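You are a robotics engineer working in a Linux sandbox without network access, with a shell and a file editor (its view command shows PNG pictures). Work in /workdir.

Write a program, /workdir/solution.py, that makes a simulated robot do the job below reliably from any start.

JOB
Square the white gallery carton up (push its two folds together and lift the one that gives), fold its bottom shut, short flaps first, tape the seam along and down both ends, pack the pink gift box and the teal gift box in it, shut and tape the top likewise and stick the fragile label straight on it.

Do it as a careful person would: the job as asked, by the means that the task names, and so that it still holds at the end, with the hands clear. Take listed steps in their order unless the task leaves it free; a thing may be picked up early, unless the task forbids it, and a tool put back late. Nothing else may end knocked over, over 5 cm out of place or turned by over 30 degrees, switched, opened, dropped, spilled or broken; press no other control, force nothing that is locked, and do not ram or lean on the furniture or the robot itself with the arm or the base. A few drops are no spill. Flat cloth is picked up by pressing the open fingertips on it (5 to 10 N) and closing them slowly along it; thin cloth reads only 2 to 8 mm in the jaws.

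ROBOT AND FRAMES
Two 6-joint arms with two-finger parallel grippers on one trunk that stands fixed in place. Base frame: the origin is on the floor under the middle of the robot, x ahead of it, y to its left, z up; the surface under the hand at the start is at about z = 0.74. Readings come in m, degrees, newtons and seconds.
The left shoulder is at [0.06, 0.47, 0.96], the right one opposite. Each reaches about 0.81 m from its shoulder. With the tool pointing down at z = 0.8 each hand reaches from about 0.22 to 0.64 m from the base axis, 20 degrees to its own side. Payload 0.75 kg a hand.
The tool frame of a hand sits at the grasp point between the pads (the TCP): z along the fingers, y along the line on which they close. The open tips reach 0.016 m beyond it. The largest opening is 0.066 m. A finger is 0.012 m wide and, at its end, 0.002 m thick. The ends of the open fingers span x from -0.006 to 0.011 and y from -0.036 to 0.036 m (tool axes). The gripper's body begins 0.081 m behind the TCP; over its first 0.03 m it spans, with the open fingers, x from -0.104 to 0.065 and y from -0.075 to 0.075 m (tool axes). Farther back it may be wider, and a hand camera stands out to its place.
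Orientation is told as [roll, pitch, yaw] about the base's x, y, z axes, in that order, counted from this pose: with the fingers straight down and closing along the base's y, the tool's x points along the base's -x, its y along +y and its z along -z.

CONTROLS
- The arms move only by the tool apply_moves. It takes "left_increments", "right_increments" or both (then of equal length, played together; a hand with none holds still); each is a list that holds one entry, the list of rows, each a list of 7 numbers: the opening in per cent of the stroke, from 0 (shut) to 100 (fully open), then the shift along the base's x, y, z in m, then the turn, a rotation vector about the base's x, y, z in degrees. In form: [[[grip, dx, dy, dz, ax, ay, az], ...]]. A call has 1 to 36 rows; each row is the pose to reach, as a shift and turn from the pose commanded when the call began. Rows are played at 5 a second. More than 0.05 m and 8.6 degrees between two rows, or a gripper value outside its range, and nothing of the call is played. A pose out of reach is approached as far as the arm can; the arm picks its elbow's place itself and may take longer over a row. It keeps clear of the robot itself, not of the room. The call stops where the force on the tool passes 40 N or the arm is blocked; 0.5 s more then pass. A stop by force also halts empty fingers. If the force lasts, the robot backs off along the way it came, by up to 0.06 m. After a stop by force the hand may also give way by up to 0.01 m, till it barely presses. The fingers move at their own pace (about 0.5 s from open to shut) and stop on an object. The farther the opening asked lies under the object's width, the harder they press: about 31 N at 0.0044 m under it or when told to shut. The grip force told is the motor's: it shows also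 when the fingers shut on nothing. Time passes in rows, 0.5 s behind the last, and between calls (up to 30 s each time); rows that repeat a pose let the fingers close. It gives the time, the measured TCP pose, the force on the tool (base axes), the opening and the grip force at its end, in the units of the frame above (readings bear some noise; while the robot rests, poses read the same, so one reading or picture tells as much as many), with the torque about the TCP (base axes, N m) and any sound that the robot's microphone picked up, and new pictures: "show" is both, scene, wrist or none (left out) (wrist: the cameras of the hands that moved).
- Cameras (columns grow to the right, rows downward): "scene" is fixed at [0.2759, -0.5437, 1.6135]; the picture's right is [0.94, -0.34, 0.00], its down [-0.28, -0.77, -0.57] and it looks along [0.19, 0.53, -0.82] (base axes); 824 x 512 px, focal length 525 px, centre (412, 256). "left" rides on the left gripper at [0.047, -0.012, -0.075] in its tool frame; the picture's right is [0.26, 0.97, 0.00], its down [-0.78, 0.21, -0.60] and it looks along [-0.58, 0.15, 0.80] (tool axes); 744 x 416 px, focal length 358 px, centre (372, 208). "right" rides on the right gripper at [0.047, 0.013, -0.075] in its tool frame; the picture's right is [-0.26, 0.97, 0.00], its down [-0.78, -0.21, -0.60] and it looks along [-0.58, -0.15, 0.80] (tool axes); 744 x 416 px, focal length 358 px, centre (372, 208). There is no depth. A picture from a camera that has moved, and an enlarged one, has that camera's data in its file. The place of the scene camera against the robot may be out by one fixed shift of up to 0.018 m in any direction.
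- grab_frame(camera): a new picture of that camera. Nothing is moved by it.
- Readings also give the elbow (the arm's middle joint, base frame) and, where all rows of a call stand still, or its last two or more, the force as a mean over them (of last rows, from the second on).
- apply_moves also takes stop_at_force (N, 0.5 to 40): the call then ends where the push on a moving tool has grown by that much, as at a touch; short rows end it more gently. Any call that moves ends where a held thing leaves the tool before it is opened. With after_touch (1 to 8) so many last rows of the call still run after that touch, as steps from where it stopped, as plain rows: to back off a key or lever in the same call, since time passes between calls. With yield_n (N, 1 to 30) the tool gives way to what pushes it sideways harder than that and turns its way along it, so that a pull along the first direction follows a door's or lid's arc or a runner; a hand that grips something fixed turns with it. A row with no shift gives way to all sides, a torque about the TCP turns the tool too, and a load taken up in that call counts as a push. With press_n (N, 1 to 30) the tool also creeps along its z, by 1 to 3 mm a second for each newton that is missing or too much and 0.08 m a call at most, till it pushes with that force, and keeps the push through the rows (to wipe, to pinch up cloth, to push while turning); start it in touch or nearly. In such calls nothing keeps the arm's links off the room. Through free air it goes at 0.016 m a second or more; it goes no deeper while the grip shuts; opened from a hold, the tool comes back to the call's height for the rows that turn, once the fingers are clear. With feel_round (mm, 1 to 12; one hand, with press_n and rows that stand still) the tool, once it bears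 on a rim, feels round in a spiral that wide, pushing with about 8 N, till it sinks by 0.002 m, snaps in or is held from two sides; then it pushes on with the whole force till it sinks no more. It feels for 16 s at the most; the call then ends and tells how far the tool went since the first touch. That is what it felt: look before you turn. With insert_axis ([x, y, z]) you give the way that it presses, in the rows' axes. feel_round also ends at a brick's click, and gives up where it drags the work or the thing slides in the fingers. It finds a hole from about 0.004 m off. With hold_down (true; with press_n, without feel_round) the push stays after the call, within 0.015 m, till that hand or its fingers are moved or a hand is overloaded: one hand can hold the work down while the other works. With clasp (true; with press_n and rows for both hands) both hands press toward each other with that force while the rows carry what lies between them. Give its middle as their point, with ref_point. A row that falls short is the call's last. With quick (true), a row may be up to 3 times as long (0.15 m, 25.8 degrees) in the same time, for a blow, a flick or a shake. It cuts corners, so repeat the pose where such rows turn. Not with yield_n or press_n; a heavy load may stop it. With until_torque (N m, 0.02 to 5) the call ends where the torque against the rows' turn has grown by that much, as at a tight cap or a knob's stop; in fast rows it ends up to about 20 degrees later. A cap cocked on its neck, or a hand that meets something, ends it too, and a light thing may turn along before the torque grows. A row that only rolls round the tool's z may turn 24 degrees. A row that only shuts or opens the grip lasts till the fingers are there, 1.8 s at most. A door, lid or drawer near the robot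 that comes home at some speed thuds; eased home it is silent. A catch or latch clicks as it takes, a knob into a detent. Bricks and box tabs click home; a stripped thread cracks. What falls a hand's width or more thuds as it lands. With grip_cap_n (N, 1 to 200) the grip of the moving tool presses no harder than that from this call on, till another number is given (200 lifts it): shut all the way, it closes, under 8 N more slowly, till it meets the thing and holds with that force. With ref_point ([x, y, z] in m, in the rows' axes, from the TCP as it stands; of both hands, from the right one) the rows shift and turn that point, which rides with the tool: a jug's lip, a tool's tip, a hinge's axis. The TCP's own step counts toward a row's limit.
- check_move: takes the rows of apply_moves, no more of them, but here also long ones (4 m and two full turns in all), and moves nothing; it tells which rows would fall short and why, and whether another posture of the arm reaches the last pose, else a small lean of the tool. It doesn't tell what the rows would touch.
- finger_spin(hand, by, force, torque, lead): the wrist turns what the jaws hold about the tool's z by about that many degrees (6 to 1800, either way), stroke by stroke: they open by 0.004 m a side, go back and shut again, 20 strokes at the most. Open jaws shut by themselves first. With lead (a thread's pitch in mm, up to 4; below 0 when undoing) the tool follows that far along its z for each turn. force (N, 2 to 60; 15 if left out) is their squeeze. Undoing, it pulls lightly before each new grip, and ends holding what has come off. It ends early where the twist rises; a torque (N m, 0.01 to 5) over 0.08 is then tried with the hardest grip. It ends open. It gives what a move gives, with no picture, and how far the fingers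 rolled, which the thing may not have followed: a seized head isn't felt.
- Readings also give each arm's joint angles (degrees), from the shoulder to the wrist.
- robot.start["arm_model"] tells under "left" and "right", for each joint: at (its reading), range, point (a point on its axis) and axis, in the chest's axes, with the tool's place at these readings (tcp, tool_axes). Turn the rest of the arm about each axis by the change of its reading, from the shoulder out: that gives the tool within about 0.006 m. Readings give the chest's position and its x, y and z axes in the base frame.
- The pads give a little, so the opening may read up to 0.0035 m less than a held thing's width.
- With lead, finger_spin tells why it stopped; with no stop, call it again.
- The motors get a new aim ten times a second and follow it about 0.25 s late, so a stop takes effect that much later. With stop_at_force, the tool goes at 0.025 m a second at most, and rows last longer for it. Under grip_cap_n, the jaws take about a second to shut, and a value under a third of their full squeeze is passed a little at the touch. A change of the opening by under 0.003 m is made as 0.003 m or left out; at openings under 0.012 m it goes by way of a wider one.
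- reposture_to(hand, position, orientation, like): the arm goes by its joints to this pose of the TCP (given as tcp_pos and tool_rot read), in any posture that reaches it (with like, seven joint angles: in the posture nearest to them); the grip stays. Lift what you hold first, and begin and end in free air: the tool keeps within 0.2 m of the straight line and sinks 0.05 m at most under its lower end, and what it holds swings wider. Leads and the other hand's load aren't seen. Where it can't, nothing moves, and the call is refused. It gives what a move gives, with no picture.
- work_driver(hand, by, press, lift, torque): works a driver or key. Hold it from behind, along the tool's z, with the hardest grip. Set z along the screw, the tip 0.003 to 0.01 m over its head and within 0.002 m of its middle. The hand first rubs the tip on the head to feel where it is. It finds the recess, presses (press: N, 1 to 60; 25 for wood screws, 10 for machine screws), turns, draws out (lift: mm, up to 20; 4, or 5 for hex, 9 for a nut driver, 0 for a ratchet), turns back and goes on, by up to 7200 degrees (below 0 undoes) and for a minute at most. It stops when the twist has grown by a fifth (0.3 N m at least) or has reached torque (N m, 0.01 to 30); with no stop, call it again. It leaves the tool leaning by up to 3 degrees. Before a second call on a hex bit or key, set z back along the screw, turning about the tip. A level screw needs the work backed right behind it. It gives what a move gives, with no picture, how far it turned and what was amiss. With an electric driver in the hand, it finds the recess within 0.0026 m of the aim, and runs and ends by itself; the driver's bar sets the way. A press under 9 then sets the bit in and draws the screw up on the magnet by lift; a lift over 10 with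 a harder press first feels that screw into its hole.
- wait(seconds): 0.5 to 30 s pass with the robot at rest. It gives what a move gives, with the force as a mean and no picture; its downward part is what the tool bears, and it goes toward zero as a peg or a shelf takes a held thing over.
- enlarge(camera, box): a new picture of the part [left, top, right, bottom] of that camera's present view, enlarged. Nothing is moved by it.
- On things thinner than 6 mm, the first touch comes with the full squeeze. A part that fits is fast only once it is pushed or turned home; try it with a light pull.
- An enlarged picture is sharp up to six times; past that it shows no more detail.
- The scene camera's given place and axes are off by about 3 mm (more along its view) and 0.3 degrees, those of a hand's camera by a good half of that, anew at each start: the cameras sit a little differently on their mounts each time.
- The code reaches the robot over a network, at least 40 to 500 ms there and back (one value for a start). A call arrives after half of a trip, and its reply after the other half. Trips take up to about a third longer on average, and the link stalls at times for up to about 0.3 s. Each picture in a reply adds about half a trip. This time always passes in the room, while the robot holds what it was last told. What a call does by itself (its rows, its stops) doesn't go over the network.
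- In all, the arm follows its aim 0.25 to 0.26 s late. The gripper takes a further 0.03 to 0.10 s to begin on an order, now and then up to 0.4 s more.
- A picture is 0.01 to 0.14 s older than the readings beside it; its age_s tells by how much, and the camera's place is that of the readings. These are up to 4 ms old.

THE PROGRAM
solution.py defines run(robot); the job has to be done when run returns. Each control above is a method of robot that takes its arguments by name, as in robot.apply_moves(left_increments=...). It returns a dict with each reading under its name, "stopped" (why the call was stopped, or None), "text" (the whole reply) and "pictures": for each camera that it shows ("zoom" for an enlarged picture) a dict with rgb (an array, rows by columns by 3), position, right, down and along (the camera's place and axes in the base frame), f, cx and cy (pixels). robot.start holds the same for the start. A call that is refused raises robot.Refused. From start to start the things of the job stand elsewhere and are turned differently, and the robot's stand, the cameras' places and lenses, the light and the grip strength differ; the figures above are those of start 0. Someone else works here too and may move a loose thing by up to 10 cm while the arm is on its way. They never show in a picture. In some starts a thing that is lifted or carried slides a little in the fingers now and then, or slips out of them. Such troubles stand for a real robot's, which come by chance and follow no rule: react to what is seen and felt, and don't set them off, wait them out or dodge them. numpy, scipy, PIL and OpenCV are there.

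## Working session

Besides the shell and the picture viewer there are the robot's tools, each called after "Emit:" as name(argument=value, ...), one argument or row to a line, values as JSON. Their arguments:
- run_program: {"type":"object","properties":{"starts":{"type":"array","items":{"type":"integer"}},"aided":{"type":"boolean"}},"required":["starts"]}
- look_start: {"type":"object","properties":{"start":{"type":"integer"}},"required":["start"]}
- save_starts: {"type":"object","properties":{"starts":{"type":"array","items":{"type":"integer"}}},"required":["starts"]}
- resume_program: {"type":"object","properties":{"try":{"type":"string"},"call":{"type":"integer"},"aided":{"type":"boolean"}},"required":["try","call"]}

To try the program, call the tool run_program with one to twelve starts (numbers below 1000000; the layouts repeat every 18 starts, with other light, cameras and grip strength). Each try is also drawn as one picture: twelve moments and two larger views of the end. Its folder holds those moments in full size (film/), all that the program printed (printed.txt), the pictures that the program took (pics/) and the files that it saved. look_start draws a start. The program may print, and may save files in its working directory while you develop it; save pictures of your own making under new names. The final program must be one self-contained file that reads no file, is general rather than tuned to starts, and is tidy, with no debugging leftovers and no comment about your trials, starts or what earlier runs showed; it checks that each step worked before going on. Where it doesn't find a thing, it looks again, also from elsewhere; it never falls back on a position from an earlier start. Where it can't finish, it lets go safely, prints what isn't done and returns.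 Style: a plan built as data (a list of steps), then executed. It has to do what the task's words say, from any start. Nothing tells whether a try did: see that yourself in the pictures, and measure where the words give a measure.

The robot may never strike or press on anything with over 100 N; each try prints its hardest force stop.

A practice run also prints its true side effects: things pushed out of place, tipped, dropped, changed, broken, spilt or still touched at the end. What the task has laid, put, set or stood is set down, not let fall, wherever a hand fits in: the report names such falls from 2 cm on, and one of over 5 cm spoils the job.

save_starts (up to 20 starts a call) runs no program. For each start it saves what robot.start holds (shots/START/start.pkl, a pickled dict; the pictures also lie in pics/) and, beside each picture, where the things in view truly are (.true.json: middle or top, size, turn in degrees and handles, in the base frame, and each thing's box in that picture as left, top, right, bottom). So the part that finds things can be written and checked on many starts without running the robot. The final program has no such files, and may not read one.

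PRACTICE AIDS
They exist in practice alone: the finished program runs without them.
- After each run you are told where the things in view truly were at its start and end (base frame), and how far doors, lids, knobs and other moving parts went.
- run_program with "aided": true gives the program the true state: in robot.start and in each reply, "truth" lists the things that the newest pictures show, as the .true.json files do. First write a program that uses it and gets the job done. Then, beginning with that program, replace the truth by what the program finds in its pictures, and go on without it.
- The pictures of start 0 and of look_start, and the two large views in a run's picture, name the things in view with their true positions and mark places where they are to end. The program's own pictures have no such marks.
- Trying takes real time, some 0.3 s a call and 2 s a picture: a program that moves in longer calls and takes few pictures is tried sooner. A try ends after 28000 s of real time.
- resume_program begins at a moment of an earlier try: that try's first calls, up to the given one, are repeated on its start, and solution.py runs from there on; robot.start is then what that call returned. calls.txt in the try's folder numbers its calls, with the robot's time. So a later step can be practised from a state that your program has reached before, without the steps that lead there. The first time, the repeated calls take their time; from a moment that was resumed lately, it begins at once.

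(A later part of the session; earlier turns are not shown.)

Emit:
resume_program(
  try="052_start6",
  call=150,
  aided=true,
)

```text
start 6: the program ran to its end; ended at 445 s after 17 calls; force stops 0; side effects: pk gun is still touched; picture: runs/057_start6/film.png
truly, at the start (base frame, m): white gallery carton middle [0.47, -0.02, 0.742], turned -90.0 degrees; pink gift box middle [0.379, 0.22, 0.757], turned -93.0 degrees; white gallery carton inside top [0.425, -0.02, 0.813], turned -90.0 degrees; teal gift box middle [0.473, 0.229, 0.757], turned -105.0 degrees; fragile label middle [0.585, 0.26, 0.815], turned -93.0 degrees; white gallery carton front bottom flap middle [0.384, -0.02, 0.742], turned to 0.0 degrees (shut 90.0, open 0.0); white gallery carton left bottom flap middle [0.388, 0.01, 0.748], turned to 0.0 degrees (shut 90.0, open 0.0); white gallery carton back bottom flap middle [0.384, -0.16, 0.751], turned to 0.0 degrees (shut 90.0, open 0.0); label feeder middle [0.611, 0.259, 0.777], turned -93.0 degrees; white gallery carton right bottom flap middle [0.388, -0.19, 0.744], turned to -0.0 degrees (shut 90.0, open 0.0); white gallery carton left wall middle [0.47, 0.01, 0.748], turned to 2.0 degrees (shut 90.0, open 0.0); white gallery carton back wall middle [0.47, -0.16, 0.751], turned to 178.0 degrees (shut 90.0, open 0.0); white gallery carton right wall middle [0.47, -0.19, 0.744], turned to 2.0 degrees (shut 90.0, open 0.0); white gallery carton left top flap middle [0.552, 0.01, 0.748], turned to 0.0 degrees (shut 90.0, open 0.0); white gallery carton front top flap middle [0.556, -0.02, 0.742], turned to 0.0 degrees (shut 90.0, open 0.0); white gallery carton back top flap middle [0.556, -0.16, 0.751], turned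 to 0.0 degrees (shut 90.0, open 0.0)
truly, at the end (base frame, m): white gallery carton middle [0.469, -0.01, 0.861], turned 159.0 degrees; pink gift box middle [0.379, 0.22, 0.757], turned -93.0 degrees; white gallery carton inside top [0.443, -0.077, 0.906], turned 159.0 degrees; teal gift box middle [0.473, 0.229, 0.757], turned -105.0 degrees; fragile label middle [0.585, 0.26, 0.815], turned -93.0 degrees; red tape gun middle [0.359, -0.258, 1.156], turned -21.0 degrees; white gallery carton right bottom flap middle [0.381, -0.053, 0.908], turned to 90.5 degrees (shut 90.0, open 0.0); white gallery carton right wall middle [0.348, -0.04, 0.861], turned to 89.3 degrees (shut 90.0, open 0.0); white gallery carton back bottom flap middle [0.429, -0.11, 0.912], turned to 90.3 degrees (shut 90.0, open 0.0); white gallery carton front bottom flap middle [0.456, -0.043, 0.912], turned to 90.4 degrees (shut 90.0, open 0.0); white gallery carton right top flap middle [0.348, -0.039, 0.779], turned to -0.0 degrees (shut 90.0, open 0.0); white gallery carton back wall middle [0.416, -0.143, 0.861], turned to 90.7 degrees (shut 90.0, open 0.0); white gallery carton left bottom flap middle [0.504, -0.1, 0.908], turned to 90.6 degrees (shut 90.0, open 0.0); white gallery carton back top flap middle [0.416, -0.142, 0.775], turned to 1.8 degrees (shut 90.0, open 0.0); white gallery carton front top flap middle [0.469, -0.01, 0.775], turned to 0.7 degrees (shut 90.0, open 0.0); white gallery carton left wall middle [0.537, -0.114, 0.861], turned to 89.3 degrees (shut 90.0, open 0.0)
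truly, parts that move: white gallery carton front bottom flap turns from 90 (shut) to 0 (open) degrees: 0 at the start, 0 to 90.4 on the way, 90.4 at the end; white gallery carton left bottom flap turns from 90 (shut) to 0 (open) degrees: 0 at the start, 0 to 90.6 on the way, 90.6 at the end; white gallery carton back bottom flap turns from 90 (shut) to 0 (open) degrees: 0 at the start, 0 to 90.3 on the way, 90.3 at the end; white gallery carton right bottom flap turns from 90 (shut) to 0 (open) degrees: -0 at the start, -0 to 90.5 on the way, 90.5 at the end; white gallery carton left wall turns from 90 (shut) to 0 (open) degrees: 2 at the start, 2 to 89.3 on the way, 89.3 at the end; white gallery carton back wall turns from 90 (shut) to 0 (open) degrees: 178 at the start, 90.7 to 178 on the way, 90.7 at the end; white gallery carton right wall turns from 90 (shut) to 0 (open) degrees: 2 at the start, 2 to 89.3 on the way, 89.3 at the end; white gallery carton left top flap turns from 90 (shut) to 0 (open) degrees: 0 at the start, 0 to 0 on the way, 0 at the end
```

```bash
cd /workdir; dev/see 1 1 0.7 | cut -c1-230
```

```text
[150] [ 0.4423 -0.0766  0.8632] psi 158.8 tilt 1.8 skew -0.7 up [90, 90, 91, 90] low [0, 2, 0, -2]
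152 L75 f1 carton [0. 0. 0.] roller [117.   3.  28.] aim [113.   1.  38.] F [ 1. -0. -1.] gun off [-0.  0.  0.] handle [-94. -14.  -1.]
154 L75 f3 carton [0. 0. 0.] roller [112.   6.  17.] aim [108.   3.  26.] F [ 3. -0.  0.] gun off [0. 0. 1.] handle [-94. -14.  -1.]
156 L52 f8 carton [0. 0. 0.] roller [101.   8.  11.] aim [88.  8. 21.] F [ 5. -1.  1.] gun off [ 1. -3.  0.] handle [-94. -11.  -0.]
158 L63 f8 carton [0. 0. 0.] roller [102.   9.  -5.] aim [92.  8.  6.] F [ 4. -1. -0.] gun off [ 2. -4. -0.] handle [-93. -11.  -1.]
160 L75 f5 carton [0. 0. 0.] roller [106.   9. -21.] aim [103.   5. -12.] F [ 1. -1.  0.] gun off [ 2. -4.  0.] handle [-93. -10.  -1.]
162 L75 f8 carton [-1. -0.  0.] roller [105.   9. -33.] aim [ 96.   9. -23.] F [ 5. -0.  0.] gun off [ 2. -4. -0.] handle [-93. -11.  -1.]
TEXT 163 ['heard: snap']
165 away carton [0. 0. 0.] roller [-30. 197. 153.] aim [-38. 197. 150.] F [-1. -8.  4.] gun off [ 3. -5.  0.] handle [-91. -12.  -0.]
look (-20, 40, 0)
end call 167
```

View /workdir/pics/m.png

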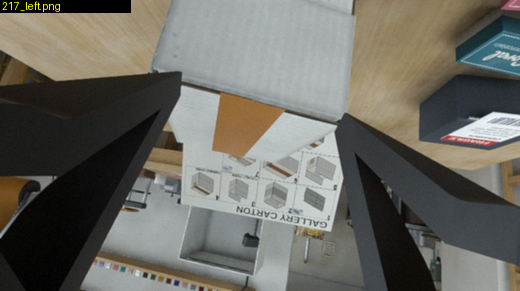

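```bash
cd /workdir; ls; ls dev src
```

```text
dev
pics
runs
shots
solution.py
src
start0
dev:
a1.py
a2.py
c1.py
c2.py
cal1.py
cal2.py
cal3.py
devrig.py
dry.py
e1.py
e10.py
e11.py
e12.py
e13.py
e14.py
e15.py
e16.py
e17.py
e18.py
e19.py
e2.py
e20.py
e21.py
e22.py
e23.py
e24.py
e25.py
e26.py
e27.py
e28.py
e29.py
e3.py
e30.py
e31.py
e32.py
e33.py
e4.py
e5.py
e6.py
e7.py
e8.py
e9.py
grid.py
kin.py
last
lib.py
mk
mont.py
ov.py
resume.txt
rig.py
see

src:
a_geom.py
b_arm.py
c_view.py
d_rig.py
e_space.py
f_mover.py
g_things.py
```

```bash
cd /workdir; cat src/a_geom.py src/b_arm.py src/c_view.py src/d_rig.py
```

```text
import re

import cv2
import numpy as np
from scipy.ndimage import map_coordinates
from scipy.optimize import least_squares
from scipy.spatial.transform import Rotation

# ---------------------------------------------------------------- geometry

X, Y, Z = np.eye(3)
DOWN = np.diag([-1.0, 1.0, -1.0])    # tool axes with the fingers straight down


class Trouble(Exception):
    """A step could not be done or did not work."""


def vec(*values):
    return np.array(values, float)


def unit(v):
    v = np.asarray(v, float)
    return v / np.linalg.norm(v, axis=-1, keepdims=True)


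def about(axis, degrees):
    """Rotation matrices about a coordinate axis, for one angle or many."""
    a = np.radians(degrees)
    m = np.zeros(np.shape(a) + (3, 3))
    i, j = (axis + 1) % 3, (axis + 2) % 3
    m[..., axis, axis] = 1
    m[..., i, i] = m[..., j, j] = np.cos(a)
    m[..., j, i] = np.sin(a)
    m[..., i, j] = -np.sin(a)
    return m


def rx(degrees):
    return about(0, degrees)


def ry(degrees):
    return about(1, degrees)


def rz(degrees):
    return about(2, degrees)


def spin(rotvec):
    return Rotation.from_rotvec(rotvec, degrees=True).as_matrix()


def rotvec(matrix):
    return Rotation.from_matrix(matrix).as_rotvec(degrees=True)


def angle_between(a, b):
    return np.linalg.norm(rotvec(b @ a.T))


def blend(a, b, t):
    return spin(t * rotvec(b @ a.T)) @ a


def wrap(degrees, period=360):
    return (degrees + period / 2) % period - period / 2


def cosd(degrees):
    return np.cos(np.radians(degrees))


def sind(degrees):
    return np.sin(np.radians(degrees))


def heading(v):
    return np.degrees(np.arctan2(v[1], v[0]))


def aimed(yaw, pitch=0.0, roll=0.0):
    """Tool axes with the fingers raised by pitch from straight down toward yaw."""
    return rz(yaw) @ ry(-pitch) @ DOWN @ rz(roll)


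def tool_axes(along, closing):
    """Tool axes from the way the fingers point and the line on which they close."""
    z = unit(along)
    y = unit(closing - z * np.dot(closing, z))
    return np.column_stack([np.cross(y, z), y, z])


class Frame:
    """A place and axes; calling it maps its own coordinates to the parent's."""

    def __init__(self, p, R=np.eye(3)):
        self.p, self.R = np.array(p, float), np.array(R, float)

    def __call__(self, *point):
        return self.p + np.asarray(point[0] if len(point) == 1 else point, float) @ self.R.T

    def __matmul__(self, other):
        return Frame(self(other.p), self.R @ other.R)

    def __add__(self, shift):
        return Frame(self.p + shift, self.R)

    def __sub__(self, shift):
        return Frame(self.p - shift, self.R)

    def local(self, points):
        return (np.asarray(points, float) - self.p) @ self.R

    def inverse(self):
        return Frame(-self.p @ self.R, self.R.T)

    def turned(self, R, pivot):
        return Frame(pivot + R @ (self.p - pivot), R @ self.R)

    def toward(self, other, t):
        return Frame(self.p + (other.p - self.p) * t, blend(self.R, other.R, t))


def placed(point, R, tool_point):
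    """The tool frame with axes R that has its own tool_point at point."""
    return Frame(point - R @ tool_point, R)


# -------------------------------------------------------------------- arms

HANDS = ('left', 'right')
STROKE = 0.066
JOINT_LOW = vec(-173, -102, 4, -173, -103, -173)
JOINT_HIGH = vec(173, 68, 176, 173, 124, 173)
JOINT_FRICTION = vec(0.22, 1.0, 0.5, 0.28, 0.3, 0.28)    # degrees of lag either way
JOINT_PLAY = vec(0.08, 0.08, 0.1, 0.3, 0.2, 0.4)         # misses too small to mend
JOINT_STIFFNESS = vec(2.35, 3.5, 4.5, 1.05, 1.5, 0.3)    # N m a degree
UPPER_ARM, FOREARM, HAND_LENGTH = vec(0.06, 0, 0.3), 0.3, 0.2
FLANGE = np.array([[0, 0, 1], [0, 1, 0], [-1, 0, 0.0]])
TIP = vec(0.005, 0, 0.017)    # the middle of the shut fingers' end, in tool axes


def other(hand):
    return HANDS[hand == 'left']


def fingertip(side, opening=STROKE):
    """The end of the finger on the tool's +y (side 1) or -y (side -1) side."""
    return TIP + Y * side * opening / 2


def joint_sag(q):
    return vec(0, 0.5 + 1.35 * sind(q[1] + 11.3), 0.35, 0, 0, 0)


class Arm:
    """Kinematics of one arm, as read (nominal) and as it truly stands."""

    def __init__(self, name):
        self.name = name
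        self.side = 1 if name == 'left' else -1
        self.shoulder = vec(0.06, 0.47 * self.side, 0.96)
        self.errors = np.zeros(15)    # joint offsets, shoulder shift (mm), camera shift (mm) and turn

    def chain(self, q):
        """Elbow, wrist, TCP and tool axes for one row of joint angles or many."""
        q, s = np.asarray(q, float), -self.side
        R = rz(s * q[..., 0]) @ ry(q[..., 1])
        elbow = self.shoulder + R @ UPPER_ARM
        R = R @ ry(q[..., 2] - 90)
        wrist = elbow + FOREARM * R[..., 0]
        R = R @ rx(s * q[..., 3]) @ ry(q[..., 4]) @ rx(s * q[..., 5]) @ FLANGE
        return elbow, wrist, wrist + HAND_LENGTH * R[..., 2], R

    def nominal(self, q):
        return Frame(*self.chain(q)[2:])

    def pose(self, q, errors=None):
        e = self.errors if errors is None else errors
        return self.nominal(q + e[:6]) + e[6:9] / 1000

    def give(self, q, point):
        """How far each joint yields, in degrees, to a newton along each axis at this point of the tool."""
        levers = [self.pose(q + 0.01 * joint)(point) - self.pose(q)(point) for joint in np.eye(6)]
        return np.array(levers) / np.radians(0.01) / JOINT_STIFFNESS[:, None]

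    def solve_nominal(self, p, R):
        """Joint angles for one tool pose or many; NaN where it is too far."""
        s = -self.side
        w = p - HAND_LENGTH * R[..., 2] - self.shoulder
        a, b, d = np.linalg.norm(UPPER_ARM), FOREARM, np.linalg.norm(w, axis=-1)
        bend = np.degrees(np.arctan2(UPPER_ARM[0], UPPER_ARM[2]))
        with np.errstate(invalid='ignore'):
            at_shoulder = np.degrees(np.arccos((a * a + d * d - b * b) / (2 * a * d)))
            at_elbow = np.degrees(np.arccos((a * a + b * b - d * d) / (2 * a * b)))
        waist = np.degrees(np.arctan2(w[..., 1], w[..., 0]))
        lean = np.degrees(np.arctan2(np.hypot(w[..., 0], w[..., 1]), w[..., 2])) - at_shoulder - bend
        elbow = 180 - at_elbow + bend
        M = np.swapaxes(rz(waist) @ ry(lean + elbow - 90), -1, -2) @ R @ FLANGE.T
        return np.stack([s * waist, lean, elbow,
                         s * np.degrees(np.arctan2(M[..., 1, 0], -M[..., 2, 0])),
                         np.degrees(np.arccos(np.clip(M[..., 0, 0], -1, 1))),
                         s * np.degrees(np.arctan2(M[..., 0, 1], M[..., 0, 2]))], -1)

    def solve(self, frames):
        """Joint readings along a path of true tool frames, for both postures of the wrist."""
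        p, R = np.array([f.p for f in frames]), np.array([f.R for f in frames])
        q = self.solve_nominal(p - self.errors[6:9] / 1000, R)
        both = np.array([q, flipped(q)]) - self.errors[:6]
        return both[:, :1] + np.cumsum(wrap(np.diff(both, axis=1, prepend=both[:, :1])), axis=1)

    def follow(self, frames, start):
        """Joint readings along a path that begins at start; raises Trouble if the arm cannot follow it."""
        q = min(self.solve(frames), key=lambda q: np.abs(wrap(q[0] - start)).sum())
        q = q - 360 * np.round((q[0] - start) / 360)
        bad = ~(leeway(q) >= -1)
        if bad.any():
            i = int(np.argmax(bad))
            raise Trouble(f'the {self.name} hand cannot reach {frames[i].p.round(3)} (joints {q[i].round()})')
        return q


def flipped(q):
    """The other posture of the wrist for the same tool pose."""
    return wrap(q * vec(1, 1, 1, 1, -1, 1) + vec(0, 0, 0, 180, 0, 180))


def leeway(q):
    """Degrees left to the nearest joint limit."""
    return np.minimum(q - JOINT_LOW, JOINT_HIGH - q).min(-1)


# ----------------------------------------------------------------- cameras

CAMERA_PLACE = {'left': vec(0.047, -0.012, -0.075), 'right': vec(0.047, 0.013, -0.075)}


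class View:
    """A picture, with the camera's place as told and as it truly is."""

    def __init__(self, picture, arm=None, q=None):
        self.rgb = np.asarray(picture['rgb'])[..., :3]
        self.f, self.centre = picture['f'], vec(picture['cx'], picture['cy']) - 0.5
        axes = np.column_stack([picture['right'], picture['down'], picture['along']])
        self.told = Frame(picture['position'], Rotation.from_matrix(axes).as_matrix())
        self.arm, self.q, self.frame = arm, q, self.told

    def camera(self, errors):
        """The camera's true frame, given the errors of its arm or, for the scene camera, its own."""
        if self.arm is None:
            return Frame(self.told.p + errors[:3] / 1000, spin(errors[3:]) @ self.told.R)
        mount = self.arm.nominal(self.q).inverse() @ self.told
        return self.arm.pose(self.q, errors) @ Frame(mount.p + errors[9:12] / 1000, spin(errors[12:]) @ mount.R)

    def project(self, points, frame=None):
        d = (frame or self.frame).local(points)
        return self.centre + self.f * d[..., :2] / np.maximum(d[..., 2:], 1e-3)

    def rays(self, pixels):
        u = (np.asarray(pixels, float) - self.centre) / self.f
        return np.concatenate([u, np.ones_like(u[..., :1])], -1) @ self.frame.R.T

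    def onto(self, pixels, z):
        """The points at height z that these pixels show."""
        d = self.rays(pixels)
        return self.frame.p + d * (z - self.frame.p[2]) / d[..., 2:]

    def sample(self, image, points, outside=0):
        """The image resampled at a grid of points in the room."""
        u = self.project(points).astype(np.float32)
        return cv2.remap(image, u[..., 0], u[..., 1], cv2.INTER_LINEAR, borderValue=outside)


# ------------------------------------------------------------------ motion

class Drive:
    """How far each joint's order has to lead it against sag and friction; learnt on the way."""

    def __init__(self):
        self.up, self.down = JOINT_FRICTION.copy(), -JOINT_FRICTION
        self.way = np.zeros(6)         # the way each joint last went, from -1 to 1
        self.learnt_at = np.full(6, 999.0)

    def order(self, q, way):
        return q - joint_sag(q) + (1 + way) / 2 * self.up + (1 - way) / 2 * self.down

    def learn(self, q, miss):
        miss = 0.6 * np.clip(miss, -1.5, 1.5) * (np.abs(self.way) > 0.8)
        elsewhere = np.abs(q - self.learnt_at).max() > 8
        self.up += miss * ((self.way > 0) | elsewhere)
        self.down += miss * ((self.way < 0) | elsewhere)
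        middle, half = (self.up + self.down) / 2, (self.up - self.down) / 2
        half = np.clip(half, 0.4 * JOINT_FRICTION, 1.8 * JOINT_FRICTION)
        self.up, self.down, self.learnt_at = middle + half, middle - half, q


class Rig:
    """Moves the hands to true poses."""

    def __init__(self, robot):
        self.robot, self.reading = robot, dict(robot.start)
        self.arms = {h: Arm(h) for h in HANDS}
        self.drives = {h: Drive() for h in HANDS}
        self.goal = {h: self.q(h) for h in HANDS}         # joint readings aimed at
        self.command = {h: None for h in HANDS}           # what the robot was last told
        self.opening = {h: STROKE for h in HANDS}
        self.scene_errors = np.zeros(6)

    def call(self, name, **arguments):
        try:
            reply = getattr(self.robot, name)(**arguments)
        except self.robot.Refused as refusal:
            raise Trouble(f'{name} was refused: {refusal}')
        self.reading.update(reply)
        return reply

    def read_pose(self, h):
        R = Rotation.from_euler('xyz', self.reading[h + '_tool_rot'], degrees=True).as_matrix()
        return Frame(self.reading[h + '_tcp_pos'], R @ DOWN)

    def q(self, h):
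        """The joint readings, refined by the tool pose, which is told more finely."""
        coarse = np.delete(np.array(self.reading[h + '_joint angles'], float), 2)
        pose = self.read_pose(h)
        fine = self.arms[h].solve_nominal(pose.p, pose.R)
        return next((q for q in (fine, flipped(fine)) if np.abs(q - coarse).max() < 0.5), coarse)

    def pose(self, h):
        return self.arms[h].pose(self.q(h))

    def aim(self, h):
        return self.arms[h].pose(self.goal[h])

    def force(self, h):
        return np.array(self.reading[h + '_ft_force'], float)

    def pressing(self, h, frame, force, point=TIP):
        """The pose to aim at so that the hand, stopped at frame, pushes with this force."""
        arm = self.arms[h]
        q = min(arm.solve([frame])[:, 0], key=lambda q: np.abs(wrap(q - self.goal[h])).sum())
        if not np.isfinite(q).all():
            raise Trouble(f'the {h} hand cannot reach {frame.p.round(3)}')
        return arm.pose(q + arm.give(q, point) @ force)

    def effort(self, h, point=TIP):
        """The force with which this point of the hand pushes, from how far the joints lag."""
        q = self.q(h)
        weight = 1 / (JOINT_FRICTION + 0.2)
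        return np.linalg.lstsq(self.arms[h].give(q, point) * weight[:, None], (self.goal[h] - q) * weight)[0]

    def width(self, h):
        return self.reading[h + '_gripper_width']

    def view(self, camera, picture=None):
        picture = picture or self.call('grab_frame', camera=camera)['pictures'][camera]
        view = View(picture) if camera == 'scene' else View(picture, self.arms[camera], self.q(camera))
        view.frame = view.camera(self.scene_errors if camera == 'scene' else self.arms[camera].errors)
        return view

    def repose(self, h, q):
        """Goes to joint angles by an absolute order, after which the command is known exactly."""
        pose = self.arms[h].nominal(q)
        rpy = Rotation.from_matrix(pose.R @ DOWN).as_euler('xyz', degrees=True)
        self.call('reposture_to', hand=h, position=pose.p.tolist(), orientation=rpy.tolist(),
                  like=np.insert(q, 2, 0).tolist())
        self.command[h], self.goal[h], self.drives[h].way = pose, self.q(h), np.zeros(6)

    def orders(self, tracks):
        """Rows of {hand: (ordered pose, opening, joint angles, way)}, each short enough to be played."""
        last = {h: (self.command[h], self.opening[h], self.goal[h], self.drives[h].way) for h in tracks}
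        rows = []
        for i in range(len(next(iter(tracks.values()))[0])):
            row = {}
            for h, (joints, openings) in tracks.items():
                step, way = joints[i] - last[h][2], last[h][3]
                way = way + (np.sign(step) - way) * (1 - np.exp(-(step / 0.03) ** 2))
                row[h] = self.arms[h].nominal(self.drives[h].order(joints[i], way)), openings[i], joints[i], way
            n = 1 + int(max(max(np.linalg.norm(row[h][0].p - last[h][0].p) / 0.049,
                                angle_between(row[h][0].R, last[h][0].R) / 8.4) for h in row))
            rows += [{h: (last[h][0].toward(row[h][0], k / n), *row[h][1:]) for h in row} for k in range(1, n + 1)]
            last = row
        return rows

    def play(self, tracks, hold=0, **options):
        """Plays {hand: (rows of joint angles, openings)}; returns the reason of a stop, or None."""
        rows = self.orders(tracks)
        rows += rows[-1:] * hold
        for part in np.array_split(np.array(rows), -(-len(rows) // 36)):
            increments = {h + '_increments': [[[float(np.clip(100 * row[h][1] / STROKE, 0, 100)),
                                                *(row[h][0].p - self.command[h].p).tolist(),
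                                                *rotvec(row[h][0].R @ self.command[h].R.T).tolist()] for row in part]]
                          for h in tracks}
            stopped = self.call('apply_moves', **increments, **options)['stopped']
            if stopped:
                found = re.search(r'row (\d+)', stopped)
                last = part[min(int(found.group(1)), len(part)) - 1] if found else part[0]
                for h in tracks:
                    self.opening[h], self.goal[h], self.drives[h].way = last[h][1], self.q(h), np.zeros(6)
                    self.command[h] = self.arms[h].nominal(self.goal[h] - joint_sag(self.goal[h]))
                return stopped
            for h in tracks:
                self.command[h], self.opening[h], self.goal[h], self.drives[h].way = part[-1][h]
        return None

    def move(self, step=0.03, turn=5.5, hold=0, options=None, **paths):
        """Moves one hand or both along straight pieces. A waypoint is a Frame,
        an opening, or both as a pair; the hands reach their n-th waypoints together."""
        paths = {h: w if isinstance(w, list) else [w] for h, w in paths.items()}
        now = {h: (self.aim(h), self.opening[h]) for h in paths}
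        frames, openings = {h: [now[h][0]] for h in paths}, {h: [] for h in paths}
        for i in range(max(map(len, paths.values()))):
            then = {}
            for h, path in paths.items():
                w = path[min(i, len(path) - 1)]
                then[h] = w if isinstance(w, tuple) else (w, now[h][1]) if isinstance(w, Frame) else (now[h][0], w)
            n = max(1, *(int(np.ceil(max(np.linalg.norm(then[h][0].p - now[h][0].p) / step,
                                         angle_between(now[h][0].R, then[h][0].R) / turn) - 1e-6)) for h in paths))
            for h in paths:
                for t in np.arange(1, n + 1) / n:
                    frames[h].append(now[h][0].toward(then[h][0], t))
                    openings[h].append(now[h][1] + (then[h][1] - now[h][1]) * t)
            now = then
        tracks = {h: (self.arms[h].follow(frames[h], self.goal[h])[1:], openings[h]) for h in paths}
        return self.play(tracks, hold, **(options or {}))

    def sweep(self, h, corners, opening=None):
        """Follows straight pieces in joint space."""
        arm, rows, q = self.arms[h], [], self.goal[h]
        for corner in corners:
            line = q + (corner - q) * np.linspace(0, 1, 41)[:, None]
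            _, _, p, R = arm.chain(line)
            cost = np.max([np.linalg.norm(np.diff(p, axis=0), axis=1) / 0.034,
                           np.linalg.norm(rotvec(R[1:] @ R[:-1].transpose(0, 2, 1)), axis=1) / 6.0,
                           np.abs(np.diff(line, axis=0)).max(1) / 8.0], axis=0) + 1e-9
            total = np.r_[0, np.cumsum(cost)]
            n = int(np.ceil(total[-1]))
            rows += [q + (corner - q) * np.interp(total[-1] * (k + 1) / n, total, np.linspace(0, 1, 41))
                     for k in range(n)]
            q = corner
        return self.play({h: (rows, [self.opening[h] if opening is None else opening] * len(rows))})

    def settle(self, *hands, within=0.001, tries=3):
        """Removes what is left of the tracking error, in free air."""
        for _ in range(tries):
            tracks = {}
            for h in hands:
                q, goal = self.q(h), self.goal[h]
                if np.abs(self.aim(h)(TIP) - self.pose(h)(TIP)).max() > within:
                    self.drives[h].learn(q, goal - q)
                    tracks[h] = [goal], [self.opening[h]]
                    self.goal[h] = np.where(np.abs(goal - q) > JOINT_PLAY, q, goal)
            if not tracks:
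                return
            self.play(tracks)
```

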